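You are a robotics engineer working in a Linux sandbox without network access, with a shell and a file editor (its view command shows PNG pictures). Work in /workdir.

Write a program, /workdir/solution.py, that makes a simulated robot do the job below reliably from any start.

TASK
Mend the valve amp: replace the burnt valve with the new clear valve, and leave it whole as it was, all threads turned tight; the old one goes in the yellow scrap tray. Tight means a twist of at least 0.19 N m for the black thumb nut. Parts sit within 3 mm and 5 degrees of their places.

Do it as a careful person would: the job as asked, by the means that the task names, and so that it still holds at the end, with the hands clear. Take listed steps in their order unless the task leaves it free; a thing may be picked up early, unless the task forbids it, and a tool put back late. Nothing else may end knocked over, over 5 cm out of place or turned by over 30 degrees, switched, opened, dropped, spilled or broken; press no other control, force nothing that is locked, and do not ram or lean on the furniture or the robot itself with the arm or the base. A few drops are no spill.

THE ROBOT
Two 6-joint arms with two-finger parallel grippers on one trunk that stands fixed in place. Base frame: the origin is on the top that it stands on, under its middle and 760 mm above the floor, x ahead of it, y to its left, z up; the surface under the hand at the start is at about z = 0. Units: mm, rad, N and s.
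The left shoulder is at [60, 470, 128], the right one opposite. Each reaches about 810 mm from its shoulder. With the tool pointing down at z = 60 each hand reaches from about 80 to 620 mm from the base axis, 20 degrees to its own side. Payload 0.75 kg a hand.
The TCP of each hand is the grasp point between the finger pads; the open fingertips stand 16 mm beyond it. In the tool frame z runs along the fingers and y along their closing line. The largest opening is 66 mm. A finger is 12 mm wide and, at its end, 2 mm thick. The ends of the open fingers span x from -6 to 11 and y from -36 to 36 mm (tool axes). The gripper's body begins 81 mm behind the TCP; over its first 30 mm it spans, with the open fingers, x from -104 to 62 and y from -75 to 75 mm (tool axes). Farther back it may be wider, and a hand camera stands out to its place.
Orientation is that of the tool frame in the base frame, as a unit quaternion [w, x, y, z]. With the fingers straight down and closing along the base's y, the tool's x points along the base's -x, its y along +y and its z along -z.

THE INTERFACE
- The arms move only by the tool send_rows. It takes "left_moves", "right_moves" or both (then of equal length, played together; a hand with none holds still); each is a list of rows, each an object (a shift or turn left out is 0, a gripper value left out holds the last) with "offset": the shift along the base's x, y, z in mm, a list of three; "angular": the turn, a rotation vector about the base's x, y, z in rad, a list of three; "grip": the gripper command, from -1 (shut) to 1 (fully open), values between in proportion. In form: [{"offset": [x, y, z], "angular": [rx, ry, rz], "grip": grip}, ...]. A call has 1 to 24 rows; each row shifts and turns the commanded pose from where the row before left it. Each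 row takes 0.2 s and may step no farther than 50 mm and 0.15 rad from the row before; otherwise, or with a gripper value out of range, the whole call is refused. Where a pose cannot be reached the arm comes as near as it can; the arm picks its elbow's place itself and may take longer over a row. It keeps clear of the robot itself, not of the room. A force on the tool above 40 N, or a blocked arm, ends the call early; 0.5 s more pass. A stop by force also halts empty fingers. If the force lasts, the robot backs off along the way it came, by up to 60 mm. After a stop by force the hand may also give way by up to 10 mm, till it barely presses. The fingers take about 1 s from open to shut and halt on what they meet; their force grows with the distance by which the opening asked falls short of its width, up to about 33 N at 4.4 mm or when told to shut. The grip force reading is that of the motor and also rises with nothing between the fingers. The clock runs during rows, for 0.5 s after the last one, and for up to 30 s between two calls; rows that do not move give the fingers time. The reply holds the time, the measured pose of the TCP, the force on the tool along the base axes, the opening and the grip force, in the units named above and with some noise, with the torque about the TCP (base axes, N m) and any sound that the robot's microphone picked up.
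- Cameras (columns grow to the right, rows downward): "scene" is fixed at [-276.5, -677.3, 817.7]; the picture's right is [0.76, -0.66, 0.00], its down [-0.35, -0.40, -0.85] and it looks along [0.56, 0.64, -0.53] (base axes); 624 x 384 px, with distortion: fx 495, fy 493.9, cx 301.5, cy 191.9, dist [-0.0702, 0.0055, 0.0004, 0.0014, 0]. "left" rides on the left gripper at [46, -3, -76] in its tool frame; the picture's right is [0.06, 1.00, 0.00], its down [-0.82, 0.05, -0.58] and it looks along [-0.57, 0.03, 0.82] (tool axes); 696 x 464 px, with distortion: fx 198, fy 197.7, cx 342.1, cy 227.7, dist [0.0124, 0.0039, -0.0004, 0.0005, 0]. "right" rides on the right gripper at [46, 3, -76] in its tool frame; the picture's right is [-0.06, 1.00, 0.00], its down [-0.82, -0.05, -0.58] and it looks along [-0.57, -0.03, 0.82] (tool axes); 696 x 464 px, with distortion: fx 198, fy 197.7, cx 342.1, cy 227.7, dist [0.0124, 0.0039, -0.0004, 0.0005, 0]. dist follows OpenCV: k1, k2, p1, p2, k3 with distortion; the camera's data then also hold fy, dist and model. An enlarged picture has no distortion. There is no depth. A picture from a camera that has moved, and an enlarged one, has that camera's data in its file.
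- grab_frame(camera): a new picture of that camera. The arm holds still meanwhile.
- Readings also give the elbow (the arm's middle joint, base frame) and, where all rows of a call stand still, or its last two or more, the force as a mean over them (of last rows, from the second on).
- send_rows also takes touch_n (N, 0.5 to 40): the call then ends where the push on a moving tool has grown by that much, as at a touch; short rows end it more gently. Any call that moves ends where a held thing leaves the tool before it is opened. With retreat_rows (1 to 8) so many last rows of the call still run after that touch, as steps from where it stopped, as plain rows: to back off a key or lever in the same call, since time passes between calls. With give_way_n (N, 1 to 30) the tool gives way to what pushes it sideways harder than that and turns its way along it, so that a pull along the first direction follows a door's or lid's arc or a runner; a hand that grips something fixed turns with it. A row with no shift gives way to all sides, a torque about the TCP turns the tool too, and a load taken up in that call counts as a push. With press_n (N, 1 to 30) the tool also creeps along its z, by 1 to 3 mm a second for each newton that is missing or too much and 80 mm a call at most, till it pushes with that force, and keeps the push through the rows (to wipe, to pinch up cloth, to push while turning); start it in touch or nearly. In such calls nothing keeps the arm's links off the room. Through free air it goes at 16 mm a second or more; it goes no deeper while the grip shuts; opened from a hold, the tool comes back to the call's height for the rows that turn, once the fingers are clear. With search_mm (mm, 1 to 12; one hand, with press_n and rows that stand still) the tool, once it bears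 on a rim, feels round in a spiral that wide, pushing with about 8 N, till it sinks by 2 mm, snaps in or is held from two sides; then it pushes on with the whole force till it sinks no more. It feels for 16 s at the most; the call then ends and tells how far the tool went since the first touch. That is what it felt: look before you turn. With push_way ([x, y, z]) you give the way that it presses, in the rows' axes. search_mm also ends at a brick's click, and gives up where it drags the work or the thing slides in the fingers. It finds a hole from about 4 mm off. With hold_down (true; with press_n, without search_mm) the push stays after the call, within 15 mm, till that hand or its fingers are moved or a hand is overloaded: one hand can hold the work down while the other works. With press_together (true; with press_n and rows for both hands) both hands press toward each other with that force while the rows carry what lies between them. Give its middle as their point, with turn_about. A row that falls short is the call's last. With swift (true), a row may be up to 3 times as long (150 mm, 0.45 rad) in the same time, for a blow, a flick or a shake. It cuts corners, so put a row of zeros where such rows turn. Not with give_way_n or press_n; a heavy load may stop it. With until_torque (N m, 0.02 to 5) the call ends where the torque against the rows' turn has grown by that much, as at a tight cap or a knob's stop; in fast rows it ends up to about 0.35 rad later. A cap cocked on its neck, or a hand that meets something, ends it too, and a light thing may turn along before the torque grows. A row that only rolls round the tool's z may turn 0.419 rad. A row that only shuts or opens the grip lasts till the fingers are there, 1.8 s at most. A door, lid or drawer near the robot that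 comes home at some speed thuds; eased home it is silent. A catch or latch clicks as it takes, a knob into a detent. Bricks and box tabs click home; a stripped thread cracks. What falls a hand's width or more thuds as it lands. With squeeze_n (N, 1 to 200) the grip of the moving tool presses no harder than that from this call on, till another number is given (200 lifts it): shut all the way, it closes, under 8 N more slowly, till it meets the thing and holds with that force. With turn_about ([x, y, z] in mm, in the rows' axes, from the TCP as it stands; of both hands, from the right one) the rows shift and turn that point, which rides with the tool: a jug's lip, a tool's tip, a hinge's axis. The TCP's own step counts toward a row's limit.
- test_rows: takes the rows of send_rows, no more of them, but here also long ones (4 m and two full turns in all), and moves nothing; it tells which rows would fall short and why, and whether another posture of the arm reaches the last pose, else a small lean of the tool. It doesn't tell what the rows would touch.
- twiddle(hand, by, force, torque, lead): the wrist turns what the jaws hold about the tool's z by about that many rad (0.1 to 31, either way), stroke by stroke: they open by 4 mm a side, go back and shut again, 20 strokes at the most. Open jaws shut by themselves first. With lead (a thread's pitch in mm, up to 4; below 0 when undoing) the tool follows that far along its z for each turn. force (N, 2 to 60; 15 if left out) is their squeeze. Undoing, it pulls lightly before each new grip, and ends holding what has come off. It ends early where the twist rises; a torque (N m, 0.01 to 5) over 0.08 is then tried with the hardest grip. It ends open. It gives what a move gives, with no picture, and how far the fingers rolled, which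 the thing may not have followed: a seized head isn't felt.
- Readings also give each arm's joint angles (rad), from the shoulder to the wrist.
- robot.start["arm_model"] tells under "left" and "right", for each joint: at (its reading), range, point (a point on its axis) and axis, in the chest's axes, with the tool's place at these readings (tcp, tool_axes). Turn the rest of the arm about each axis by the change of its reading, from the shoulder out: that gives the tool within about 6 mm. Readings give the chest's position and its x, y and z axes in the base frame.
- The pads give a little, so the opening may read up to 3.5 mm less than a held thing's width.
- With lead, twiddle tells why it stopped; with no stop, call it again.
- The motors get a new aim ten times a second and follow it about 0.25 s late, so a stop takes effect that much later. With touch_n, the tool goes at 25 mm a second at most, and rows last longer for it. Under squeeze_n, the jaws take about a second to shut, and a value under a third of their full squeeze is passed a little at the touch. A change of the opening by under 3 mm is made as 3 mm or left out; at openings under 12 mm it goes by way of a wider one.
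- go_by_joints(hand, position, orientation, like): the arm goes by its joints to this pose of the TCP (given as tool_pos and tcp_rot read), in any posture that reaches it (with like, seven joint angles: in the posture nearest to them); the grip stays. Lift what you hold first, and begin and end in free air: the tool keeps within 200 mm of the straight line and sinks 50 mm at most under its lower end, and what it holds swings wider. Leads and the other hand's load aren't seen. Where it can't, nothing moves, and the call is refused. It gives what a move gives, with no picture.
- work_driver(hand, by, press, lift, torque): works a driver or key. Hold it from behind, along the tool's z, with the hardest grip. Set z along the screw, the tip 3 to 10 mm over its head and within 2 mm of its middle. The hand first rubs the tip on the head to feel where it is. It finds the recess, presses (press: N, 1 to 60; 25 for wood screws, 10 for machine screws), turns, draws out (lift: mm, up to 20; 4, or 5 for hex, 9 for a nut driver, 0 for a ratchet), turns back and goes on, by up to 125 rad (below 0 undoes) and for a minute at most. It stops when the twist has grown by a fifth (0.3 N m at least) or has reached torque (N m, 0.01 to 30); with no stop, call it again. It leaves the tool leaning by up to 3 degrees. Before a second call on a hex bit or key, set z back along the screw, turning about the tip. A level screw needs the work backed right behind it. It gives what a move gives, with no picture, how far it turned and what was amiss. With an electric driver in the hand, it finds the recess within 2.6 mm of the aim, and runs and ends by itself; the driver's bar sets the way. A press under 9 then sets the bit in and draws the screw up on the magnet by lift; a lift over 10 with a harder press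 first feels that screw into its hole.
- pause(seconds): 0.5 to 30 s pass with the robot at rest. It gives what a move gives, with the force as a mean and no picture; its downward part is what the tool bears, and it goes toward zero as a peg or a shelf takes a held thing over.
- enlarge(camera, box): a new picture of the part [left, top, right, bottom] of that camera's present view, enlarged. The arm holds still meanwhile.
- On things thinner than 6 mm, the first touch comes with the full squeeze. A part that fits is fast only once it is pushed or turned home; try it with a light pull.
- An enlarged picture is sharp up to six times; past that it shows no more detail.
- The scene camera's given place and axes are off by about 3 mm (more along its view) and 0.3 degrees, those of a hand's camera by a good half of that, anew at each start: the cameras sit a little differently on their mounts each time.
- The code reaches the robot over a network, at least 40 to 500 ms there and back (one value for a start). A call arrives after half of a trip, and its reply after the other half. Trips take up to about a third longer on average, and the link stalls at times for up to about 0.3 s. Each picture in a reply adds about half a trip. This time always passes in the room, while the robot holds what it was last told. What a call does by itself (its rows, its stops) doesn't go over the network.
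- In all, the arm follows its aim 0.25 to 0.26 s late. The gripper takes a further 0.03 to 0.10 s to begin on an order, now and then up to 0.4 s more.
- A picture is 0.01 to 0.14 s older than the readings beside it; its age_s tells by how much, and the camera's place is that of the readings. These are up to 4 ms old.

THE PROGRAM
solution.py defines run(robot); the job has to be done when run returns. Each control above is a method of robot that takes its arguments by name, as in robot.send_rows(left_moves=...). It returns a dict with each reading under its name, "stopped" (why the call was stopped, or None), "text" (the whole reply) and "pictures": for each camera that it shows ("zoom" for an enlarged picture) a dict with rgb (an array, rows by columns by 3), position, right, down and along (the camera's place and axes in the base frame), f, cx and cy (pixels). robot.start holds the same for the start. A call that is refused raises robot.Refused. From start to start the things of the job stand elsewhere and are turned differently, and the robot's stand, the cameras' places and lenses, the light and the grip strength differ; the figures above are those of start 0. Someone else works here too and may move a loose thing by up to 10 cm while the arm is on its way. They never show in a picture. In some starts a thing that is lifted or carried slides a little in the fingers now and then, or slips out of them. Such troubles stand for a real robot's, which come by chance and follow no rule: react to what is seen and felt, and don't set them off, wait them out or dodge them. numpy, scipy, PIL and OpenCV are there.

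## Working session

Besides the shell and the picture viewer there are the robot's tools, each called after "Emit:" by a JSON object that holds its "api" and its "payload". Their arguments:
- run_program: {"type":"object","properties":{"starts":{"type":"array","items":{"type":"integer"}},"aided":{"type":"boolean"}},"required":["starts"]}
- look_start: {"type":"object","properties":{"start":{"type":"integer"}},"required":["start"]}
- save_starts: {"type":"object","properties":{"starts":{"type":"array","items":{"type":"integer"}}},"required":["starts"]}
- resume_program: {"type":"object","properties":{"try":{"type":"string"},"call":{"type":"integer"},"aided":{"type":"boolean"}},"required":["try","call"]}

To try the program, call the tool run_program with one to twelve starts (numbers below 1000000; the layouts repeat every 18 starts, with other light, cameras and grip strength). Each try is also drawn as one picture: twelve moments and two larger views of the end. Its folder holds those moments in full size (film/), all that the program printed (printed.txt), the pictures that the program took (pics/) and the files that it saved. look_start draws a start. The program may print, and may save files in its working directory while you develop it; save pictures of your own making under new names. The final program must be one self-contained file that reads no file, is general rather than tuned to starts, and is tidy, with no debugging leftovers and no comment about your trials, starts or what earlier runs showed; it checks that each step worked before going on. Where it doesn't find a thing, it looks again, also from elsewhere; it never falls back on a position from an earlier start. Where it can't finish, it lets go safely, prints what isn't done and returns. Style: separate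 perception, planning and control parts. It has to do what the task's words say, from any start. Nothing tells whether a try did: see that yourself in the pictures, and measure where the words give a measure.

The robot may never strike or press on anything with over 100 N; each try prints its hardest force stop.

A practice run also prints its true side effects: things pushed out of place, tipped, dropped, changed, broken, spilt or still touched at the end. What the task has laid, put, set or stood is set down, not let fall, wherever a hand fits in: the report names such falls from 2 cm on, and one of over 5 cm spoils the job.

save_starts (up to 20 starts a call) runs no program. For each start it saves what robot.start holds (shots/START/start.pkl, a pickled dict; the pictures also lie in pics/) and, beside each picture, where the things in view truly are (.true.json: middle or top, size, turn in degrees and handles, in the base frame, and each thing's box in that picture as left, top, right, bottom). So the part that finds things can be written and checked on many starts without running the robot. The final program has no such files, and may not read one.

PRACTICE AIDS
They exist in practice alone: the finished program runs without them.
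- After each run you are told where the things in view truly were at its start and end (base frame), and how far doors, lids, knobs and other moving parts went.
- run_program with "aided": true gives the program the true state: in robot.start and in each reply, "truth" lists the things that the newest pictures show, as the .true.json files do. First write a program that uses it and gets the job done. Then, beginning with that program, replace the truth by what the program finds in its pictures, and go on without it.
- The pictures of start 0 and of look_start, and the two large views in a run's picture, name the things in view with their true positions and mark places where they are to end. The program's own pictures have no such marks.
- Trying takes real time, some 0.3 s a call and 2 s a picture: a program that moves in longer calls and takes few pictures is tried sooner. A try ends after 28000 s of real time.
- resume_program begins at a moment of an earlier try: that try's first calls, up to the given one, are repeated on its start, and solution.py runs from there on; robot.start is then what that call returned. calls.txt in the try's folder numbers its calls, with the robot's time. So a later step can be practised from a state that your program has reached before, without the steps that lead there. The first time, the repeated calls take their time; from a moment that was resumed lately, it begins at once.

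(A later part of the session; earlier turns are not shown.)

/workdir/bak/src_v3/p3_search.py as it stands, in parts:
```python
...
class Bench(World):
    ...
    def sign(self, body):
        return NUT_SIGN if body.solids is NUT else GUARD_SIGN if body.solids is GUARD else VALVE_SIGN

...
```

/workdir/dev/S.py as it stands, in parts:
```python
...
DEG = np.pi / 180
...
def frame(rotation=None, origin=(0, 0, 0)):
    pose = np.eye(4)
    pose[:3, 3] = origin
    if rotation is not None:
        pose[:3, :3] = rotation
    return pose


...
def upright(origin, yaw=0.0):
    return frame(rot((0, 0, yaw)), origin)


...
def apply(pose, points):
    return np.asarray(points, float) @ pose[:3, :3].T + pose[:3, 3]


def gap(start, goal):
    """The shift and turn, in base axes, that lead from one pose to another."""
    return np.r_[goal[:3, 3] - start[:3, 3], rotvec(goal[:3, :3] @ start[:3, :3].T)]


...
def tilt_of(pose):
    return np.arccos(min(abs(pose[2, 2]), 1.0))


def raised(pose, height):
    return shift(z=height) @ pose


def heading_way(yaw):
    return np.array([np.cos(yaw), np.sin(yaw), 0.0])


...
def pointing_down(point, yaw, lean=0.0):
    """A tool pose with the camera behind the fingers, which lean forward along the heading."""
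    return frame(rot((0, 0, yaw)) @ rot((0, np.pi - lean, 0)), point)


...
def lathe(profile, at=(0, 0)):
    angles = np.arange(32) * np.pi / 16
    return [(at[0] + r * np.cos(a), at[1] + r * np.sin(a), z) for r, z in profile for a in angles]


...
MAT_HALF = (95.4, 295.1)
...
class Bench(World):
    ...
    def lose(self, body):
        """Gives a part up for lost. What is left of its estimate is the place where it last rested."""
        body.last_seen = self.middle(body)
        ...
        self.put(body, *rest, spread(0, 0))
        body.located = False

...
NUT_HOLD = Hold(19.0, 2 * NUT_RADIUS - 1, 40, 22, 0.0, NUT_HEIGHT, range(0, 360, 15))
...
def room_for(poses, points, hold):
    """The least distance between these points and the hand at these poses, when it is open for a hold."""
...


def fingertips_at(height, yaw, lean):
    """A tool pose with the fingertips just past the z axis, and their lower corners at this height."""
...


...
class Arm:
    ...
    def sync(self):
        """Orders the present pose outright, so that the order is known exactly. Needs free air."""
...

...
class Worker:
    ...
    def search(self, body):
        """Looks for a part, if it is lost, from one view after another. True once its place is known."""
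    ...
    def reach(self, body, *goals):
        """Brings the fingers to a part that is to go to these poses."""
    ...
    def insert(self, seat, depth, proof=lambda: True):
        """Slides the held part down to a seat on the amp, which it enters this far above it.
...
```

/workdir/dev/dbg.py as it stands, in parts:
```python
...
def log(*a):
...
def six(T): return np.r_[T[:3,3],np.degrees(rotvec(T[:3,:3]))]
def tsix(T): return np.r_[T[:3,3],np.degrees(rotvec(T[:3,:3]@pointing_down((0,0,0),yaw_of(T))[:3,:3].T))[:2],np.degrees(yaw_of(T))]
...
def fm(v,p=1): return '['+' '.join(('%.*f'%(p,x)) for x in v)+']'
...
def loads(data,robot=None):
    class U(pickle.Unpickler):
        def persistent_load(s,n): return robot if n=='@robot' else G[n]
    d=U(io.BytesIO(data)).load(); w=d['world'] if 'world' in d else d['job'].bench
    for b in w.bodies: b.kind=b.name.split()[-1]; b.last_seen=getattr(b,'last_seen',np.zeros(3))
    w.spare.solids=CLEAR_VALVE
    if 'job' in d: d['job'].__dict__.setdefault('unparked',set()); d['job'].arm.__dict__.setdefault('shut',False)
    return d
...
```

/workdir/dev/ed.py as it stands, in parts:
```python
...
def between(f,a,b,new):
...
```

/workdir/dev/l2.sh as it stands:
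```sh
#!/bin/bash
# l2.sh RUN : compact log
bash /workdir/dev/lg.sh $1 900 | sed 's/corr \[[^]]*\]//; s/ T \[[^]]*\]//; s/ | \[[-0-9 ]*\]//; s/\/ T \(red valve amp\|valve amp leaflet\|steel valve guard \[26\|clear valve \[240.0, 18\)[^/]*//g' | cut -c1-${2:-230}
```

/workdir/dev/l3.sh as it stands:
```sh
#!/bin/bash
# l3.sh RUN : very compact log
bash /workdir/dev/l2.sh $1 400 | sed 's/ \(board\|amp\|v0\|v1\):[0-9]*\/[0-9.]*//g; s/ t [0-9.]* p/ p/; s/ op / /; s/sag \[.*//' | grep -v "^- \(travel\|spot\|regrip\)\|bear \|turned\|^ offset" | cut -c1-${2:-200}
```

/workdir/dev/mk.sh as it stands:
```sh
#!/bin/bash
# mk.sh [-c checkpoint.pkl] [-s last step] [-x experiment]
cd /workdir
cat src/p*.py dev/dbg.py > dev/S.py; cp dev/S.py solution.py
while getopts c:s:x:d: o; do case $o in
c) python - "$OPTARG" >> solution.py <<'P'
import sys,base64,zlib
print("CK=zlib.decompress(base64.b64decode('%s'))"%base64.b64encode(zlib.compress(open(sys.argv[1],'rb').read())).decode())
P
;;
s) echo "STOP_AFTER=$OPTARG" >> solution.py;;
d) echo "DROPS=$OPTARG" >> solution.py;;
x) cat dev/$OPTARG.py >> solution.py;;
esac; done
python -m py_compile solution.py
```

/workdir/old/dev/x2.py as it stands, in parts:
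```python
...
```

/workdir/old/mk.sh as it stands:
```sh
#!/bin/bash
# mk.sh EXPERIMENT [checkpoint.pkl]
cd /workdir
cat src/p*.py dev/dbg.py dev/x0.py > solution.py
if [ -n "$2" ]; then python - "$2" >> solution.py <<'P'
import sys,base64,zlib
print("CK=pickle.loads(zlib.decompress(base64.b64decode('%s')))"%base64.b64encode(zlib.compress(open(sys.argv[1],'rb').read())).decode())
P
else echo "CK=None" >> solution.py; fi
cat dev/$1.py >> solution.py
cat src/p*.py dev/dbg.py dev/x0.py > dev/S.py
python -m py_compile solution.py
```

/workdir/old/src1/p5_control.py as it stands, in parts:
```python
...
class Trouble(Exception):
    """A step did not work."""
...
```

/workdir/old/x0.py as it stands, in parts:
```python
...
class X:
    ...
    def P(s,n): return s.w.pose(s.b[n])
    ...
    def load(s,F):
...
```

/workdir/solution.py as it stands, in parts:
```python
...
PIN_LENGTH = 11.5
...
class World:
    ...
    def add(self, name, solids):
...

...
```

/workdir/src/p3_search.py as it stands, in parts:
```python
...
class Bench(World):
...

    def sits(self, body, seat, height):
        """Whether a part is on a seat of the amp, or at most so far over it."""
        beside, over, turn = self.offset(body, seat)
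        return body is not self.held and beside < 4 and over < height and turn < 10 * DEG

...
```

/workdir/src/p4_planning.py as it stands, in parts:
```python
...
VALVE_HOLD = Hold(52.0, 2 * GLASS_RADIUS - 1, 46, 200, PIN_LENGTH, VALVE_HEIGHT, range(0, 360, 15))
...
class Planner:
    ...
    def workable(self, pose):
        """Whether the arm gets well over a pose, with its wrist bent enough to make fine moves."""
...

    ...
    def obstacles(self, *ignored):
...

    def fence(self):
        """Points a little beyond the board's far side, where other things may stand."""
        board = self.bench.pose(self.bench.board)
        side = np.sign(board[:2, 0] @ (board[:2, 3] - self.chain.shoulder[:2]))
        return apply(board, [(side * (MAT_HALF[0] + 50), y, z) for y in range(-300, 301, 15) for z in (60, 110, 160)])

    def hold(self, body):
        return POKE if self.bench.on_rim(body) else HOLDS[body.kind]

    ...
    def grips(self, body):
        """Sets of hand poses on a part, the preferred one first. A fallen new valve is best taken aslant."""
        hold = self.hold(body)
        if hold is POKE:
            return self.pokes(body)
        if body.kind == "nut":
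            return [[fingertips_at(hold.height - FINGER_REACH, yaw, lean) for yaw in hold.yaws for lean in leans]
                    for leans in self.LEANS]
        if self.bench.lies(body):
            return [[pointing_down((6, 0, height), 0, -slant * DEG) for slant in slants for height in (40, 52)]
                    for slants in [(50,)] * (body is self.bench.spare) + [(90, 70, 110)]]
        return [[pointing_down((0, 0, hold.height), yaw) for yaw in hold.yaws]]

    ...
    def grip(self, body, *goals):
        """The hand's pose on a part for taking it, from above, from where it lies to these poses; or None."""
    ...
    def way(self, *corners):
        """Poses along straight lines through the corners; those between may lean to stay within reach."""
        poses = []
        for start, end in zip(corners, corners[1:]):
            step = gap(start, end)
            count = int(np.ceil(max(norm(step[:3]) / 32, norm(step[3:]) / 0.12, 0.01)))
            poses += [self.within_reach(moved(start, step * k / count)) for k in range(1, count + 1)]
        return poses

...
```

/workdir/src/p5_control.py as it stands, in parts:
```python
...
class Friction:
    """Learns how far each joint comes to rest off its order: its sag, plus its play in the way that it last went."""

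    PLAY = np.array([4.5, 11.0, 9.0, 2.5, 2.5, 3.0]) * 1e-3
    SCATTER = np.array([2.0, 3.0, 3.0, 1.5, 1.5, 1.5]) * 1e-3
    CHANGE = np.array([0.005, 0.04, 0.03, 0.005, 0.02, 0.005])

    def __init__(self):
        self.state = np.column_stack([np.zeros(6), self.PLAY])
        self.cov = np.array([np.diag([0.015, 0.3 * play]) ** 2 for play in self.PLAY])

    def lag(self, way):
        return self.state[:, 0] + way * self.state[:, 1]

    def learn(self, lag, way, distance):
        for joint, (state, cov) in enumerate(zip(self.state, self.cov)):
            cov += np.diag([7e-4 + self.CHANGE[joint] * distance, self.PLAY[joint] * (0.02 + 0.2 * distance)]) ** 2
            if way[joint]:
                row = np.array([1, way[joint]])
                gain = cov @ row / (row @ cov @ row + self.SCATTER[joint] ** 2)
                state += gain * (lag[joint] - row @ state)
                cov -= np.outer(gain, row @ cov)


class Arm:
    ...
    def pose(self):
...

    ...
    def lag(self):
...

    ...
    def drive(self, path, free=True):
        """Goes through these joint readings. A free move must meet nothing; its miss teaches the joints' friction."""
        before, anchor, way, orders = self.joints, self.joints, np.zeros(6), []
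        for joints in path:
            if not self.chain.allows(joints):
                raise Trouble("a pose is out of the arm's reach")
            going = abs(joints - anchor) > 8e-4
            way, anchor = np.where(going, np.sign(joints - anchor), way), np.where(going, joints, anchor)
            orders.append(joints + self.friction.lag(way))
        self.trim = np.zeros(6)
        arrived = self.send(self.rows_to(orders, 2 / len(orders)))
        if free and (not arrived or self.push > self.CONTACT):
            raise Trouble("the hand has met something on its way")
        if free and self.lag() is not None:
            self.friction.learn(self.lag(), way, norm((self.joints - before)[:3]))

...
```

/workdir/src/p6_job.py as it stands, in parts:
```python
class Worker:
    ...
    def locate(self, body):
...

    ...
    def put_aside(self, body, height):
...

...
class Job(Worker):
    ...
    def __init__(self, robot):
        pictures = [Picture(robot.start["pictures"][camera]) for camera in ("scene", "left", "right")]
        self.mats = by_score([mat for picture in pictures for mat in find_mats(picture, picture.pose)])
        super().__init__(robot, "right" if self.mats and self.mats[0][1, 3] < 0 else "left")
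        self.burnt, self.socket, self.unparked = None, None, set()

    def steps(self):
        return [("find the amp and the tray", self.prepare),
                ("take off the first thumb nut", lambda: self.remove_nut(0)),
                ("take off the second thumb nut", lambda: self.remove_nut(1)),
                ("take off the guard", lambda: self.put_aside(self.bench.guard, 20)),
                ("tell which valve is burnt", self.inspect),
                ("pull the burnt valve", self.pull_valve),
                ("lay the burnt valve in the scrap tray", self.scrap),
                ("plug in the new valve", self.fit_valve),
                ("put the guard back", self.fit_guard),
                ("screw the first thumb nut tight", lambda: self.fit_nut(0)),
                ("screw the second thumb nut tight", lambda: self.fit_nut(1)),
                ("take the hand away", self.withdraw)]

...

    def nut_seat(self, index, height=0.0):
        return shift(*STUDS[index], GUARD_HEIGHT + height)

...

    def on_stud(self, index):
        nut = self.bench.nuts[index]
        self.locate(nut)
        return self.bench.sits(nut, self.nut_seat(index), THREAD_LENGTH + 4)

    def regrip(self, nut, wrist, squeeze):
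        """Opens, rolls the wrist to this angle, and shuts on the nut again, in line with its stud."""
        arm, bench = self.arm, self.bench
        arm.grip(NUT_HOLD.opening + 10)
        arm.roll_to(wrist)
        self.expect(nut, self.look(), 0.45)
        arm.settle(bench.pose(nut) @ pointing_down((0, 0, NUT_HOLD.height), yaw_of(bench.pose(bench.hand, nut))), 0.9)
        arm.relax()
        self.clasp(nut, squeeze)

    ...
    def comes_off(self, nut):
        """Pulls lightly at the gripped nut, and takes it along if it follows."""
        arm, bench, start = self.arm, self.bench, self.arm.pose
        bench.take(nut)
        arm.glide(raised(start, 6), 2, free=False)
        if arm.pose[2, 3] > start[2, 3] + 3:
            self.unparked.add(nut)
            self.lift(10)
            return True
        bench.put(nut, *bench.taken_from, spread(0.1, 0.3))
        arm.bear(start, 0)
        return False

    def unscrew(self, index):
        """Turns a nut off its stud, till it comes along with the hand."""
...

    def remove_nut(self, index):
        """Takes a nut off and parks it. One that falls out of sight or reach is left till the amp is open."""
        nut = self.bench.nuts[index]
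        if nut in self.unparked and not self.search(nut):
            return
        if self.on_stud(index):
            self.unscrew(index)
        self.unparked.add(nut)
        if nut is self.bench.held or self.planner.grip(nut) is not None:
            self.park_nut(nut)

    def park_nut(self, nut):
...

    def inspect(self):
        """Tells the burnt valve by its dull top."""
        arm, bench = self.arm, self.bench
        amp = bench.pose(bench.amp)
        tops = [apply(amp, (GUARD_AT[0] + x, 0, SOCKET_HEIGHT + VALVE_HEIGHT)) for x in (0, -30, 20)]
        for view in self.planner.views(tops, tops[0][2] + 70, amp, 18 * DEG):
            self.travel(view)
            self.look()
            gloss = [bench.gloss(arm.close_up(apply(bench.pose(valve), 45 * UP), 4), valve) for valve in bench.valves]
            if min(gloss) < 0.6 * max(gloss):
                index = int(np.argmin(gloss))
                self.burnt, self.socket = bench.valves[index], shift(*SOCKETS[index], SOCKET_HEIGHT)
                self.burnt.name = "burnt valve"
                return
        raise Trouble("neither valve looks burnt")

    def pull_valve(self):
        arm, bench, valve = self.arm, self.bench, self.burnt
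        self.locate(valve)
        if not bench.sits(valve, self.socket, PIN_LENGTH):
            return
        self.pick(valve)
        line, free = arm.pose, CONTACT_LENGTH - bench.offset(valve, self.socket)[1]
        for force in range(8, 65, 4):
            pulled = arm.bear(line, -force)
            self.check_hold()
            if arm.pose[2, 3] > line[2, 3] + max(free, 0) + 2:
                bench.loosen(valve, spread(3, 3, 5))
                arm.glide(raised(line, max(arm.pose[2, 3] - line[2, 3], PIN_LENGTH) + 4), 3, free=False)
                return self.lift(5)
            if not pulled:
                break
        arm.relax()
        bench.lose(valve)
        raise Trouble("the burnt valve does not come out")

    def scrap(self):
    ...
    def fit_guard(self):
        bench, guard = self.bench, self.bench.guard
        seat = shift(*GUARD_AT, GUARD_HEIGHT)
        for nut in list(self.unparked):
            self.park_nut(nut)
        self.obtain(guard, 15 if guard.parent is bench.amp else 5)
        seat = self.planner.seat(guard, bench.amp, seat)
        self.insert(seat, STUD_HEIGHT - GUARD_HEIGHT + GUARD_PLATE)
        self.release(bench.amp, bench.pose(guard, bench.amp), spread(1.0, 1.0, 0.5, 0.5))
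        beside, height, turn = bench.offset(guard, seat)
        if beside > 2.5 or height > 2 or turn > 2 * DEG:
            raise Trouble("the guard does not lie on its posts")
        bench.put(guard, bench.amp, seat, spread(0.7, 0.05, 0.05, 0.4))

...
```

```bash
cd /workdir && bash dev/l3.sh 057_start108 230 | awk '/TEST/{n++} n>=2' | grep -v "not shown\|patches" | sed -n '/confirm/,$p' | head -60
```

```text
 confirm True [114.5 356.2 1.5 0.8 -0.0 -0.0] mid [114.5 356.1 7.5] / T black thumb nut [113.0, 353.0, 6.0] -144.0 0 / T black thumb nut [240.0, 58.0, 158.0] -130.0 0
- reach
#433 15r [-135.9 196.4 -282.8] -1.00 p [106.5 351.5 81.3] J6 0.091 F [-1.1 -1.0 1.6] 65.8 0.1 {'left hand out of reach, approached as far as the arm can': "row 15 (row 15: the arm would meet the robot's body; short by 25.0 mm and 
#434 1r [0.0 0.0 0.0] 0.00 g40 p [107.1 351.7 80.2] J6 0.091 F [1.2 -2.0 0.9] 39.7 0.0
#435 look nut1:48/0.85 new:27/0.48 | hand [-150.1 200.3 68.2 0.9 -0.5 -60.5] 
#436 look nut1:128/0.72 | hand [-150.3 200.3 68.4 0.9 -0.4 -60.4] 
#437 6r [-1.0 8.2 -40.4] 0.03 p [107.0 351.6 78.8] J6 0.091 F [0.6 -0.6 2.0] 39.7 0.1 {'left hand out of reach, approached as far as the arm can': "row 1 (row 1: the arm would meet the robot's body; short by 6.0 mm and 0.0 rad)"}
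#438 10r [-2.9 9.8 -31.8] 0.01 p [107.5 351.3 77.0] J6 0.091 F [1.3 -0.3 2.4] 39.7 0.0 {'left hand out of reach, approached as far as the arm can': "row 5 (row 5: the arm would meet the robot's body; short by 5.0 mm and 0.0 rad)"}
#439 look nut1:49/0.86 new:27/0.48 | hand [-149.9 199.7 65.4 0.3 -0.8 -60.5] 
#440 2r [-1.7 5.6 -15.4] 0.01 p [107.5 351.3 77.0] J6 0.091 F [-0.2 -0.3 1.8] 39.7 0.1 {'left hand out of reach, approached as far as the arm can': "row 1 (row 1: the arm would meet the robot's body; short by 8.0 mm and 0.017 rad)
#441 2r [-0.8 4.1 -10.5] 0.01 p [107.5 351.3 77.0] J6 0.091 F [1.3 1.1 1.7] 39.7 0.0 {'left hand out of reach, approached as far as the arm can': "row 1 (row 1: the arm would meet the robot's body; short by 5.0 mm and 0.017 rad)"}
#442 2r [-0.1 2.8 -7.7] 0.01 p [107.5 351.3 77.0] J6 0.091 F [1.4 -0.1 1.1] 39.7 0.0 {'left hand out of reach, approached as far as the arm can': "row 1 (row 1: the arm would meet the robot's body; short by 5.0 mm and 0.017 rad)"}
#443 2r [-6.0 10.0 -23.4] -0.01 p [107.5 351.3 77.0] J6 0.091 F [0.3 -0.5 2.3] 39.7 0.1 {'left hand out of reach, approached as far as the arm can': "row 1 (row 1: the arm would meet the robot's body; short by 13.0 mm and 0.122 ra
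#444 2r [-4.3 10.0 -10.9] 0.01 p [107.5 351.3 77.0] J6 0.091 F [1.0 -0.5 1.2] 39.7 0.0 {'left hand out of reach, approached as far as the arm can': "row 1 (row 1: the arm would meet the robot's body; short by 8.0 mm and 0.017 rad)
#445 2r [-4.5 10.5 -10.0] 0.00 p [107.5 351.3 77.0] J6 0.091 F [1.1 0.3 1.7] 39.7 0.1 {'left hand out of reach, approached as far as the arm can': "row 1 (row 1: the arm would meet the robot's body; short by 8.0 mm and 0.017 rad)"
#446 2r [-4.8 11.1 -9.1] 0.00 p [107.5 351.3 77.0] J6 0.091 F [0.5 0.3 2.9] 39.7 0.0 {'left hand out of reach, approached as far as the arm can': "row 1 (row 1: the arm would meet the robot's body; short by 7.0 mm and 0.017 rad)"}
#447 2r [-5.2 11.8 -8.3] 0.00 p [107.5 351.3 77.0] J6 0.091 F [-0.3 0.0 2.2] 39.7 0.1 {'left hand out of reach, approached as far as the arm can': "row 1 (row 1: the arm would meet the robot's body; short by 8.0 mm and 0.017 rad)"
 settled [-1.8 2.2 -55.6 0.6 0.6 0.4] beside 30.63 
#448 1r [0.0 0.0 0.0] 0.00 g0 squeeze_n=22 p [107.5 351.4 76.5] J6 0.091 F [2.0 -2.1 1.3] 0.0 17.0
!! TROUBLE Trouble the fingers did not shut on the thumb nut
- retreat
#449 1r [0.0 0.0 0.0] 0.00 g16 p [107.6 351.6 76.4] J6 0.091 F [-0.4 -0.8 1.2] 15.9 0.1
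#450 13r [0.0 0.0 127.7] 0.00 p [107.3 353.1 197.4] J6 0.110 F [-0.8 0.7 -3.2] 15.9 0.1
#451 go_by_joints p [107.3 353.3 197.4] J6 0.110 F [0.5 -0.6 1.4] 15.9 0.1 
- survey
#452 1r [0.0 0.0 0.0] 0.00 g66 p [107.2 353.5 197.0] J6 0.110 F [1.1 -0.9 1.4] 66.1 0.0
#453 16r [208.9 -293.0 -332.8] 1.12 p [136.1 294.4 26.2] J6 0.155 F [-2.3 0.4 4.5] 66.1 0.1 STOP stopped in row 7 (left hand): the force on the tool passed its limit at 108 N (the readings are from after the {'stops so far': '1, t
- retreat
#454 18r [0.0 0.0 178.6] 0.00 p [135.9 295.0 201.0] J6 0.166 F [0.2 -0.7 -2.1] 66.1 0.1 {'stops so far': '1, the hardest at 108 N'}
#455 go_by_joints p [135.9 294.9 200.8] J6 0.166 F [0.6 -0.3 1.6] 66.1 0.1 {'stops so far': '1, the hardest at 108 N'}
- survey
#456 1r [0.0 0.0 0.0] 0.00 g66 p [135.9 294.9 200.8] J6 0.166 F [0.5 -0.1 2.1] 66.1 0.1 {'stops so far': '1, the hardest at 108 N'}
#457 17r [180.4 -234.8 -336.4] 1.08 p [157.9 251.1 63.4] J6 0.199 F [-2.0 -0.1 4.9] 66.1 0.0 STOP stopped in row 6 (left hand): the force on the tool passed its limit at 89 N (the readings are from after the {'stops so far': '2, t
- retreat
#458 15r [0.0 0.0 141.4] 0.00 p [157.7 250.5 198.7] J6 0.197 F [-0.8 -0.3 -3.4] 66.1 0.1 {'stops so far': '2, the hardest at 108 N'}
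#459 go_by_joints p [157.7 250.7 198.2] J6 0.201 F [0.2 -0.5 1.4] 66.1 0.0 {'stops so far': '2, the hardest at 108 N'}
- survey
#460 1r [0.0 0.0 0.0] 0.00 g66 p [157.5 251.2 197.7] J6 0.201 F [0.6 -0.1 2.4] 66.1 0.1 {'stops so far': '2, the hardest at 108 N'}
#461 17r [158.6 -190.3 -334.1] 1.05 p [157.0 231.6 122.0] J6 0.230 F [-1.1 -0.1 -1.7] 65.8 0.0 STOP stopped in row 4 (left hand): the force on the tool passed its limit at 43 N (the readings are from after the {'stops so far': '3,
- let_go
- retreat
#462 9r [0.0 0.0 82.9] 0.00 p [157.7 230.6 200.1] J6 0.241 F [0.3 0.0 -2.6] 66.1 0.0 {'stops so far': '3, the hardest at 108 N'}
#463 go_by_joints p [157.6 230.7 199.6] J6 0.243 F [0.3 -0.6 2.0] 66.1 0.0 {'stops so far': '3, the hardest at 108 N'}
- retreat
#464 1r [0.0 0.0 5.2] 0.00 p [156.5 233.7 199.7] J6 0.243 F [-1.3 3.2 -1.4] 66.1 0.1 {'stops so far': '3, the hardest at 108 N'}
#465 go_by_joints p [156.5 233.7 198.5] J6 0.243 F [-0.5 -0.6 0.4] 66.1 0.0 {'stops so far': '3, the hardest at 108 N'}
cpu 38.716160842
```

```bash
cd /workdir && grep "STOP" runs/057_start108/log.txt | cut -c1-300; diff -q src bak/src_v7; ls runs/057_start108/film
```

```text
#453 16r [208.9 -293.0 -332.8] 1.12 t 593.6 p [136.1 294.4 26.2] J6 0.155 F [-2.3 0.4 4.5] T [0.10 -0.31 0.02] op 66.1 0.1 STOP stopped in row 7 (left hand): the force on the tool passed its limit at 108 N (the readings are from after the {'stops so far': '1, the hardest at 108 N'}
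#457 17r [180.4 -234.8 -336.4] 1.08 t 601.0 p [157.9 251.1 63.4] J6 0.199 F [-2.0 -0.1 4.9] T [0.00 -0.14 0.17] op 66.1 0.0 STOP stopped in row 6 (left hand): the force on the tool passed its limit at 89 N (the readings are from after the  {'stops so far': '2, the hardest at 108 N'}
#461 17r [158.6 -190.3 -334.1] 1.05 t 607.5 p [157.0 231.6 122.0] J6 0.230 F [-1.1 -0.1 -1.7] T [-0.02 -0.02 -0.04] op 65.8 0.0 STOP stopped in row 4 (left hand): the force on the tool passed its limit at 43 N (the readings are from after the  {'stops so far': '3, the hardest at 108 N'}
Files src/p6_job.py and bak/src_v7/p6_job.py differ
00_0s.png
01_21s.png
02_58s.png
03_80s.png
04_103s.png
05_148s.png
06_189s.png
07_264s.png
08_327s.png
09_403s.png
10_557s.png
11_612s.png
```

```bash
cd /workdir && python - <<'E'
import glob,re,numpy as np
np.set_printoptions(precision=1,suppress=True,linewidth=150)
S=[];Pl=[];L=[]
for f in glob.glob('runs/0[345]*/log.txt'):
    if '057_start108' in f or '047_' in f: continue
    t=open(f).read()
    for m in re.finditer(r'sag \[(.*?)\] play \[(.*?)\]',t): S.append(list(map(float,m[1].split()))); Pl.append(list(map(float,m[2].split())))
    for m in re.finditer(r'- travel\n#\d+ \d+r (.*)\n\s+lag \[(.*?)\]',t):
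        if 'STOP' not in m[1]: L.append(list(map(float,m[2].split())))
    if 'out of reach' in t: print(f,t.count('out of reach'),re.search('out of reach.{0,200}',t)[0])
for n,A in(('sag',S),('play',Pl),('lag',L)): print(n,len(A),np.percentile(A,[0,1,50,99,100],axis=0),sep='\n')
E
grep -h -o "{'[^':]*'" runs/0[2-5]*/log.txt | sort | uniq -c; cat dev/x2.py | head -20
```

```text
runs/041_start115/log.txt 1 out of reach, approached as far as the arm can': 'row 4 (row 4: joint 5 at its end (1 is at the shoulder); short by 11.0 mm and 0.0 rad)'}
runs/057_start107/log.txt 4 out of reach, approached as far as the arm can': 'row 5 (row 5: the arm is stretched; short by 9.0 mm and 0.0 rad)'}
runs/046_start115/log.txt 1 out of reach, approached as far as the arm can': 'row 3 (row 3: joint 6 at its end (1 is at the shoulder); short by 2.0 mm and 0.244 rad)'}
runs/036_start102/log.txt 1 out of reach, approached as far as the arm can': 'row 5 (row 5: joint 5 at its end (1 is at the shoulder); short by 8.0 mm and 0.0 rad)'}
sag
1683
[[-20.  -31.  -27.   -8.  -13.  -17. ]
 [ -7.  -25.  -23.   -4.   -9.  -11. ]
 [  0.  -14.  -11.    0.    0.    0. ]
 [  8.   -1.    1.    5.   10.2  13. ]
 [ 14.    4.    5.    9.   16.   21. ]]
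play
1683
[[ 2.  4.  3.  0. -1. -1.]
 [ 2.  6.  6.  0.  0.  1.]
 [ 5. 10.  9.  2.  2.  4.]
 [ 7. 14. 15.  4.  5.  7.]
 [12. 16. 18.  5.  6.  8.]]
lag
1190
[[-30. -57. -45. -10. -32. -26.]
 [-11. -47. -37.  -7. -19. -15.]
 [  1.  -8. -10.  -0.  -0.   0.]
 [ 13.  11.  19.   7.  12.  16.]
 [ 41.  26.  48.  11.  16.  38.]]
      5 {'board'
    107 {'heard'
     23 {'left hand out of reach, approached as far as the arm can'
     36 {'left_moves'
     10 {'name'
      1 {'stopped in row 4 (left hand)'
    105 {'stops so far'
def EXPERIMENT(job):
    arm=job.arm; arm.sync(); job.survey(); sc=Picture(arm.robot.start['pictures']['scene']); out=[]
    p=np.array([200,60,300.]); a=np.arctan2(*(p-sc.pose[:3,3])[1::-1])
    job.travel(pointing_down(p,a-np.pi/2)); arm.grip(40); job.look()
    for k in range(4):
        c=sc.project(apply(inverse(sc.pose),apply(arm.pose,(0,0,-70))))
        r=arm.call('enlarge',camera='scene',box=[int(c[0]-78),int(c[1]-60),int(c[0]+78),int(c[1]+60)])
        out.append((r['pictures']['zoom'],arm.pose))
        if k<3: arm.roll([np.pi/2,-np.pi,-np.pi/2.2][k])
    pickle.dump(out,open('hand.pkl','wb'))
```

```bash
cd /workdir && grep -B8 -A3 "out of reach" runs/036_start102/log.txt | cut -c1-150; cat > dev/x3.py <<'E'
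def EXPERIMENT(job):
    arm=job.arm; arm.sync(); r=arm.robot.r; sh=arm.chain.shoulder; out=[]
    for bear in(-15,-40,-65):
      for d in(110,125,140,155,170,185,200):
        for yaw,lean in[(0,0),(45,0),(90,0),(-90,0),(150,0),(0,-18),(0,-36),(0,18)]:
            p=np.r_[sh[:2],0]+d*heading_way(bear*DEG); goal=frame(None,p)@fingertips_at(3,(bear+yaw)*DEG,lean*DEG)
            g=gap(arm.command,raised(goal,200)); rows=[{'offset':(g[:3]/4).tolist(),'angular':(g[3:]/4).tolist()}]*4+[{'offset':[0,0,-10]}]*20
            t=r.test_rows(left_moves=rows); out.append((bear,d,yaw,lean,goal,t['text']))
    pickle.dump((sh,out),open('probe.pkl','wb'))
E
bash dev/mk.sh -x x3
```

```text
      lag [-10 -20 16 -7 -19 9]
#305 look board:57/0.84 amp:221/0.93 v1:29/0.41 new:45/0.29 | hand [-4.9 -90.1 124.2 32.8 -5.7 -98.4] corr [-0.2 -0.5 -0.6 -0.1 -0.2 -0.0]
#306 look amp:442/0.94 new:145/0.44 | hand [-5.4 -89.9 124.2 32.8 -5.8 -98.5] corr [-0.4 0.2 -0.0 0.0 -0.1 -0.1]
   not shown new 145/0.44
!! TROUBLE Trouble the new valve is not where it should be
- retreat
#307 1r [0.0 0.0 0.0] 0.00 g63 t 423.6 p [268.9 61.8 137.0] J6 -0.578 F [0.7 -1.0 1.0] T [0.03 0.06 -0.02] op 62.8 0.2  
      lag [-2 -17 9 -3 -1 8]
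#308 8r [0.0 0.0 71.7] 0.00 t 425.4 p [268.1 64.4 169.7] J6 -0.623 F [-1.7 5.2 -1.8] T [-0.07 -0.01 0.00] op 62.8 0.0  {'left hand out of reach, appro
      lag [-1 79 -308 -81 189 -114]
#309 go_by_joints t 426.3 p [267.8 64.3 165.5] J6 -0.623 F [0.5 -0.7 1.8] T [0.04 -0.01 0.03] op 62.8 0.0  
- survey
```

Emit:
{"api": "run_program", "payload": {"starts": [108], "aided": true}}

```text
start 108: the program ran to its end; ended at 9 s after 169 calls; force stops 0; side effects: none; picture: runs/058_start108/film.png
truly, at the start (base frame, mm): red valve amp middle [258.0, 150.0, 88.0], turned -90.0 degrees; steel valve guard middle [240.0, 150.0, 146.0], turned -90.0 degrees; clear valve middle [240.0, 186.0, 103.0], turned -90.0 degrees; clear valve middle [220.0, -35.0, 54.0], turned -90.0 degrees; black thumb nut middle [240.0, 242.0, 158.0], turned -90.0 degrees; black thumb nut middle [240.0, 58.0, 158.0], turned -90.0 degrees; burnt valve middle [240.0, 114.0, 103.0], turned -90.0 degrees; amp scrap top [309.0, -82.0, 15.0], turned -90.0 degrees; music box lid middle [268.0, -630.0, 80.0], turned to -0.0 degrees (shut 0.0, open 100.0); coffee mill crank middle [490.0, -383.0, 101.0], turned to 0.0 degrees (shut 0.0, open 360.0); coffee bean jar middle [470.0, -470.0, 50.0], turned -90.0 degrees; music box crank middle [280.0, -657.0, 40.0], turned to 0.0 degrees (shut 0.0, open 360.0); music box middle [270.0, -630.0, 38.0], turned -90.0 degrees; coffee pot middle [270.0, -263.0, 45.0], turned 90.0 degrees; valve amp leaflet middle [464.0, 356.0, 133.0], turned -90.0 degrees; tea glass middle [450.0, -620.0, 43.0], turned 90.0 degrees
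truly, at the end (base frame, mm): red valve amp middle [258.0, 150.0, 88.0], turned -90.0 degrees; steel valve guard middle [240.0, 150.0, 146.0], turned -90.0 degrees; clear valve middle [240.0, 186.0, 103.0], turned -90.0 degrees; clear valve middle [220.0, -35.0, 54.0], turned -90.0 degrees; black thumb nut middle [240.0, 242.0, 158.0], turned -90.0 degrees; black thumb nut middle [240.0, 58.0, 158.0], turned -90.0 degrees; burnt valve middle [240.0, 114.0, 103.0], turned -90.0 degrees; amp scrap top [309.0, -82.0, 15.0], turned -90.0 degrees; music box lid middle [268.0, -630.0, 80.0], turned to -0.0 degrees (shut 0.0, open 100.0); coffee mill crank middle [490.0, -383.0, 101.0], turned to 0.0 degrees (shut 0.0, open 360.0); coffee bean jar middle [470.0, -470.0, 50.0], turned -90.0 degrees; music box crank middle [280.0, -657.0, 40.0], turned to 0.0 degrees (shut 0.0, open 360.0); music box middle [270.0, -630.0, 38.0], turned -90.0 degrees; coffee pot middle [270.0, -263.0, 45.0], turned 90.0 degrees; valve amp leaflet middle [464.0, 356.0, 133.0], turned -90.0 degrees; tea glass middle [450.0, -620.0, 43.0], turned 90.0 degrees
truly, parts that move: music box lid turns from 0 (shut) to 100 (open) degrees: -0 at the start, -0 to -0 on the way, -0 at the end; coffee mill crank turns from 0 (shut) to 360 (open) degrees: 0 at the start, 0 to 0 on the way, 0 at the end; music box crank turns from 0 (shut) to 360 (open) degrees: 0 at the start, 0 to 0 on the way, 0 at the end
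```

```bash
cd /workdir && python - <<'E'
import pickle
sh,o=pickle.load(open('runs/058_start108/probe.pkl','rb')); print(sh); print(o[0][5][:700]); print(o[-3][5][:400])
E
```

```text
[ 60. 470. 128.]
left hand would fall short: row 16, 17, 18, 19, 20, 21, 22, 23, 24 (row 16: the arm would meet the robot's body; short by 5.0 mm and 0.0 rad; no clear posture reaches the last pose from here)
every row is in reach
```

```bash
cd /workdir && cat > dev/t33.py <<'E'
import sys,re; sys.path.insert(0,'dev'); from S import *
sh,o=pickle.load(open('runs/058_start108/probe.pkl','rb'))
H={}
for b,d,y,l,g,t in o:
    m=re.search(r'short: row ([\d, ]+)',t); rows=[int(x) for x in m[1].split(',')] if m else []
    rows=[r for r in rows if r>4]
    H[b,d,y,l]=(240-10*min(rows) if 'body' in t else -1) if rows else None
for b in(-15,-40,-65):
    for d in(110,125,140,155,170,185,200): print(b,d,' '.join('%4s'%('.' if v is None else v) for k,v in H.items() if k[:2]==(b,d)))
best=[]
for R in range(40,111,5):
  for Hh in(100,130,150,170,190):
    pts=np.array(lathe([(R,z) for z in np.arange(0,Hh+1,10)],sh[:2]))
    ok=np.array([room_for([raised(g,h) for h in range(0,100,20)],pts,NUT_HOLD)>0 for b,d,y,l,g,t in o]); tr=np.array([v is None for v in H.values()]); use=np.array([v!=-1 for v in H.values()])
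    best.append((5*(ok&~tr&use).sum()+(~ok&tr).sum(),R,Hh,(ok&~tr&use).sum(),(~ok&tr).sum()))
print(sorted(best)[:5])
E
python dev/t33.py | sed 's/np.int64//g'
```

```text
-15 110   80   80   80   80   70   70   70   80
-15 125   50   80   80   80   70    .    .   60
-15 140    .   60   70   70   60    .    .   30
-15 155    .   30   60   60   30    .    .   20
-15 170    .    .   30   30    .    .    .   10
-15 185    .    .    .    .    .    .    .   10
-15 200    .    .    .    .    .    .    .    0
-40 110   70   80   80   80   70   70   70   80
-40 125   40   70   70   70   70    .    .   60
-40 140    .   70   70   70   40    .    .   30
-40 155    .   50   60   70   10    .    .   10
-40 170    .   20   30   30    .    .    .   10
-40 185    .    .    .    .    .    .    .   10
-40 200    .    .    .    .    .    .    .    0
-65 110   70   80   80   80   80   70   70   80
-65 125   40   70   80   80   60    .    .   60
-65 140    .   70   70   70   40    .    .   30
-65 155    .   40   50   50    .    .    .   10
-65 170    .   10   10   10    .    .    .   10
-65 185    .    .    .    .    .    .    .    0
-65 200    .    .    .    .    .    .    .    .
[((25), 110, 100, (0), (25)), ((27), 105, 130, (0), (27)), ((27), 105, 150, (0), (27)), ((27), 105, 170, (0), (27)), ((27), 105, 190, (0), (27))]
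```

```bash
cd /workdir && python - <<'E'
s=open('dev/t33.py').read()
s=s[:s.index('for b in(-15')]+'''
best=[]
for R in range(95,136,5):
  for Hh in(30,40,50,60,70,80):
   for R2 in(60,70,80,90):
    pts=np.array(lathe([(R,z) for z in np.arange(0,Hh+1,10)]+[(R2,z) for z in range(Hh,131,10)]+[(r,Hh) for r in range(R2,R,10)],sh[:2]))
    ok=np.array([room_for([raised(g,h) for h in range(0,100,20)],pts,NUT_HOLD)>0 for b,d,y,l,g,t in o]); tr=np.array([v is None for v in H.values()]); use=np.array([v!=-1 and k[3]<=0 for k,v in H.items()])
    best.append((int(3*(ok&~tr&use).sum()+(~ok&tr).sum()),R,Hh,R2,int((ok&~tr&use).sum()),int((~ok&tr).sum())))
print(sorted(best)[:8])
'''
exec(s)
E
```

```text
[(9, 130, 50, 60, 0, 9), (10, 130, 50, 70, 0, 10), (10, 130, 60, 60, 0, 10), (11, 130, 60, 70, 0, 11), (12, 130, 50, 80, 0, 12), (12, 130, 70, 60, 0, 12), (12, 130, 70, 70, 0, 12), (13, 130, 60, 80, 0, 13)]
```

```bash
cd /workdir && python - <<'E'
import sys; sys.path.insert(0,'dev'); from ed import *
C='src/p5_control.py'; P='src/p4_planning.py'
sub(C,'''    CHANGE = np.array([0.005, 0.04, 0.03, 0.005, 0.02, 0.005])
''','''    CHANGE = np.array([0.005, 0.04, 0.03, 0.005, 0.02, 0.005])
    BOUNDS = (-0.035, 0.0), (0.025, 0.02)
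''')
sub(C,'''    def learn(self, lag''','''    def explains(self, lag, way):
        return lag is not None and abs(lag - self.lag(way)).max() < 0.06

    def learn(self, lag''')
sub(C,'''                state += gain * (lag[joint] - row @ state)
''','''                state[:] = np.clip(state + gain * (lag[joint] - row @ state), *self.BOUNDS)
''')
sub(C,'''        if free and (not arrived or self.push > self.CONTACT):
            raise Trouble("the hand has met something on its way")
        if free and self.lag() is not None:
            self.friction.learn''','''        if free:
            if not arrived or self.push > self.CONTACT or not self.friction.explains(self.lag(), way):
                raise Trouble("the hand was held up on its way")
            self.friction.learn''')
between(P,'    def fence(self):','    def hold(','''    def fence(self):
        """Points to keep off: the arm's own foot, and beyond the board's far side, where other things may stand."""
        board, foot = self.bench.pose(self.bench.board), self.chain.shoulder[:2]
        far = np.sign(board[:2, 0] @ (board[:2, 3] - foot)) * (MAT_HALF[0] + 50)
        return np.vstack([lathe([(130, 20), (130, 50), (100, 50), (70, 80), (70, 110), (70, 130)], foot),
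                          apply(board, [(far, y, z) for y in range(-300, 301, 15) for z in (60, 110, 160)])])

''')
E
bash dev/mk.sh; python dev/t29.py | cut -c1-200 | head -4; grep -A1 "out of reach" runs/041_start115/log.txt runs/057_start107/log.txt | cut -c1-110 | head -6
cat > dev/t34.py <<'E'
import sys,glob; sys.path.insert(0,'dev'); from S import *
for run in('057_start105','057_start107'):
    job=loads(open(sorted(glob.glob('runs/%s/ck*.pkl'%run))[-1],'rb').read())['job']; w=job.bench; P=job.planner; v=job.burnt
    print(run,fm(six(w.pose(v))),w.held and fm(tsix(w.pose(w.hand,v))),tilt_of(w.pose(v))/DEG)
    if w.held: w.lose(v)
    for ign in((),(w.spare,)):
      pts=np.vstack([P.obstacles(v,*ign),P.fence()])
      for roll in(-25,0,25):
        print(len(ign),roll,end=': ')
        for sl in(50,70,90,110,130):
          for h in(28,40,52):
            p=w.pose(v)@upright((0,0,0),roll*DEG)@pointing_down((6,0,h),0,-sl*DEG)
            print('%3.0f%s'%(room_for([raised(p,z) for z in range(0,80,20)],pts,VALVE_HOLD),' ' if P.workable(p) else 'x'),end='')
          print('|',end='')
        print()
E
python dev/t34.py
```

```text
(0, 0, 0) (0, 0, 0) nut0 r5 y-60 [-45 270] nut1 r5 y-45 [-5 270] guard r12 y-90 [0 190] v0 r12 y-60 lay 20/-97 new r12 y-60 guard r12 y-90 s12 nut0 r12 y-60 s11 nut1 r12 y-45 s11 1s
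(30, -4, -2) (0, 0, 0) nut0 r5 y-60 [-45 270] nut1 r5 y-45 [-5 270] guard r12 y-90 [0 185] v0 r12 y-60 lay 20/-97 new r12 y-60 guard r12 y-90 s12 nut0 r12 y-60 s11 nut1 r12 y-45 s11 1s
(-50, 0, 10) (0, 0, 0) nut0 r5 y-75 [-45 270] nut1 r5 y-75 [-5 270] guard r12 y-90 [0 200] v0 r12 y-75 lay 20/-97 new r12 y-75 guard r12 y-90 s12 nut0 r12 y-75 s11 nut1 r12 y-75 s11 1s
(0, 100, 0) (0, 0, 0) nut0 r5 y-60 [25 -150] nut1 r5 y-30 [-60 -120] guard r12 y-90 [0 340] v0 r12 y-60 lay 20/-97 new r12 y-60 guard r12 y-90 s12 nut0 r12 y-60 s11 nut1 r12 y-30 s11 4s
runs/041_start115/log.txt:#343 8r [0.0 0.0 77.4] 0.00 t 550.7 p [220.1 24.7 151.0] J6 -0.309 F [-0.1 1.2 -0.4]
runs/041_start115/log.txt-Traceback (most recent call last):
--
runs/057_start107/log.txt:#281 6r [0.0 0.0 56.6] 0.00 t 499.4 p [301.2 -73.5 243.9] J6 0.003 F [-1.8 4.6 -1.5]
runs/057_start107/log.txt-#282 go_by_joints t 500.6 p [301.4 -74.0 233.4] J6 0.003 F [-0.3 0.1 1.0] T [0.00 0.
--
057_start105 [300.4 -72.4 31.8 -44.1 -57.6 -63.5] None 68.19728865953682
0 -25: -12 -12 -12 |-11 -12 -12 | -0x -5x-12x|  0x  1x -7x| -1x  2x -2x|
0 0:  -8 -11 -10 |  0  -5  -8 |  3x  2x -4x|  4x  7x  1x|  4x  7x  5x|
0 25:   3   2   0 | -7  -7  -2 |-25x-24x-18x|-33x-32x-32x|-21x-23x-27x|
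1 -25:  -0   1  -6 | -0   1   4 | -0x  2x  4x|  0x  2x  5x| -1x  2x  6x|
1 0:   2  -2  -8 |  1   4   9 |  3x  5x  9x|  4x  7x  7x|  4x  7x  7x|
1 25:   3   2   0 | -7  -7  -2 |-25x-24x-18x|-33x-32x-32x|-21x-23x-27x|
057_start107 [292.7 164.7 327.5 0.3 -89.4 2.0] [5.6 0.1 39.8 1.0 89.0 -0.6] 89.39651169680305
0 -25: -21 -30x-35x|  5  -5 -12 |-10  -8  -4 |-28 -28 -27 |-31 -28 -28 |
0 0: -13x-13x-20x|  9x -1x-12x|  0   0   2x| -7  -7  -7 |-26 -17 -17 |
0 25: -16x-25x-34x|  4x -4x-13x|  3x  0x -0x|  1x  1x -0x|-12x -9x -8x|
1 -25: -21 -30x-35x|  5  -5 -12 |  3   0  -0 |-20 -23 -23 |-26 -24 -22 |
1 0: -13x-13x-20x|  9x -1x-12x| 11   8   8x|  9   9   7 |-18 -17 -17 |
1 25: -16x-25x-34x|  4x -4x-13x|  3x  0x -0x|  1x  1x -0x| -9x -9x -8x|
```

```bash
cd /workdir && python - <<'E'
import sys; sys.path.insert(0,'dev'); from ed import *
C='src/p5_control.py'; P='src/p4_planning.py'; J='src/p6_job.py'; S='src/p3_search.py'
between(P,'            return [[pointing_down((6, 0, height)','        return [[pointing_down((0, 0, hold.height)','''            manners = [([50], [0])] * (body is self.bench.spare) + [([70, 110], [0]), ([50, 70, 110], [-20, 0, 20])]
            return [[upright((0, 0, height), roll * DEG) @ pointing_down((9 if roll else 6, 0, 0), 0, -slant * DEG)
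                     for slant in slants for roll in rolls for height in (40, 52)] for slants, rolls in manners]
''')
sub(P,'''        """Poses along straight lines through the corners; those between may lean to stay within reach."""''',
'''        """Poses along straight lines through the corners, closer where they sink; they may lean to stay in reach."""''')
sub(P,'norm(step[:3]) / 32, norm(step[3:]) / 0.12, 0.01','norm(step[:3]) / 32, -step[2] / 20, norm(step[3:]) / 0.12, 0.01')
sub(S,'def sits(self, body, seat, height):','def sits(self, body, seat, height=11.0):')
sub(J,'self.socket, self.unparked =','self.socket, self.loose =')
sub(J,'            self.unparked.add(nut)\n            self.lift','            self.loose.add(nut)\n            self.lift')
sub(J,'''                ("pull the burnt valve", self.pull_valve),
                ("lay the burnt valve in the scrap tray", self.scrap),
                ("plug in the new valve", self.fit_valve),
''','''                ("pull and scrap the burnt valve", lambda: self.remove(self.burnt, self.socket, self.pull_valve)),
                ("plug in the new valve", self.fit_valve),
                ("gather what has fallen", self.gather),
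''')
between(J,'    def remove_nut(','    def inspect','''    def remove_nut(self, index):
        self.remove(self.bench.nuts[index], self.nut_seat(index), lambda: self.unscrew(index))

''')
sub(J,'''    def nut_seat(self''','''    def remove(self, body, seat, undo):
        """Takes a part off its seat on the amp and stows it. One that falls out of sight or reach is left for later."""
        if body in self.loose and not self.search(body):
            return
        self.locate(body)
        if self.bench.sits(body, seat):
            undo()
        self.loose.add(body)
        if body is self.bench.held or self.planner.grip(body) is not None:
            self.stow(body)

    def stow(self, body):
        if body is self.burnt:
            self.scrap()
        else:
            self.put_aside(body, 10)
        self.loose.remove(body)

    def gather(self):
        for body in list(self.loose):
            self.stow(body)

    def nut_seat(self''')
between(J,'    def on_stud(','    def regrip(','')
sub(J,'''        if self.on_stud(index):
            self.reach(nut)''','''        self.locate(nut)
        if bench.sits(nut, self.nut_seat(index)):
            self.reach(nut)''')
sub(J,'''        self.locate(valve)
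        if not bench.sits(valve, self.socket, PIN_LENGTH):
            return
''','')
sub(J,'''        for nut in list(self.unparked):
            self.park_nut(nut)
''','')
sub('dev/dbg.py',"d['job'].__dict__.setdefault('unparked',set())","old='loose' not in d['job'].__dict__; d['step']={6:5,7:6}.get(d['step'],d['step']) if old else d['step']; d['job'].__dict__.setdefault('loose',d['job'].__dict__.get('unparked',set()))")
E
cat src/p*.py > solution.py; python dev/lint.py; for r in 105 107 108; do grep "== STEP" runs/057_start$r/log.txt | tail -5 | awk '{printf "%s:%s ",$3,$NF}'; echo; done
```

```text
2027 lines; long: []
6:308 6:319 6:326 6:339 6:346 
6:231 6:242 6:286 6:296 6:306 
7:236 8:278 9:308 10:407 10:429 
```

```bash
cd /workdir && ls && wc -l src/*.py solution.py && cat dev/mk.sh && ls runs | tail -12
```

```text
__pycache__
bak
dev
old
pics
runs
shots
solution.py
src
start0
v
   166 src/p1_geometry.py
   110 src/p2_parts.py
   362 src/p3_perception.py
   340 src/p3_search.py
   268 src/p4_planning.py
   231 src/p5_control.py
   550 src/p6_job.py
  2027 solution.py
  4054 total
#!/bin/bash
# mk.sh [-c checkpoint.pkl] [-s last step] [-x experiment]
cd /workdir
cat src/p*.py dev/dbg.py > dev/S.py; cp dev/S.py solution.py
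while getopts c:s:x:d: o; do case $o in
c) python - "$OPTARG" >> solution.py <<'P'
import sys,base64,zlib
print("CK=zlib.decompress(base64.b64decode('%s'))"%base64.b64encode(zlib.compress(open(sys.argv[1],'rb').read())).decode())
P
;;
s) echo "STOP_AFTER=$OPTARG" >> solution.py;;
d) echo "DROPS=$OPTARG" >> solution.py;;
x) cat dev/$OPTARG.py >> solution.py;;
esac; done
python -m py_compile solution.py
055_start115
056_start205
056_start206
056_start207
056_start208
056_start209
056_start210
057_start105
057_start106
057_start107
057_start108
058_start108
```

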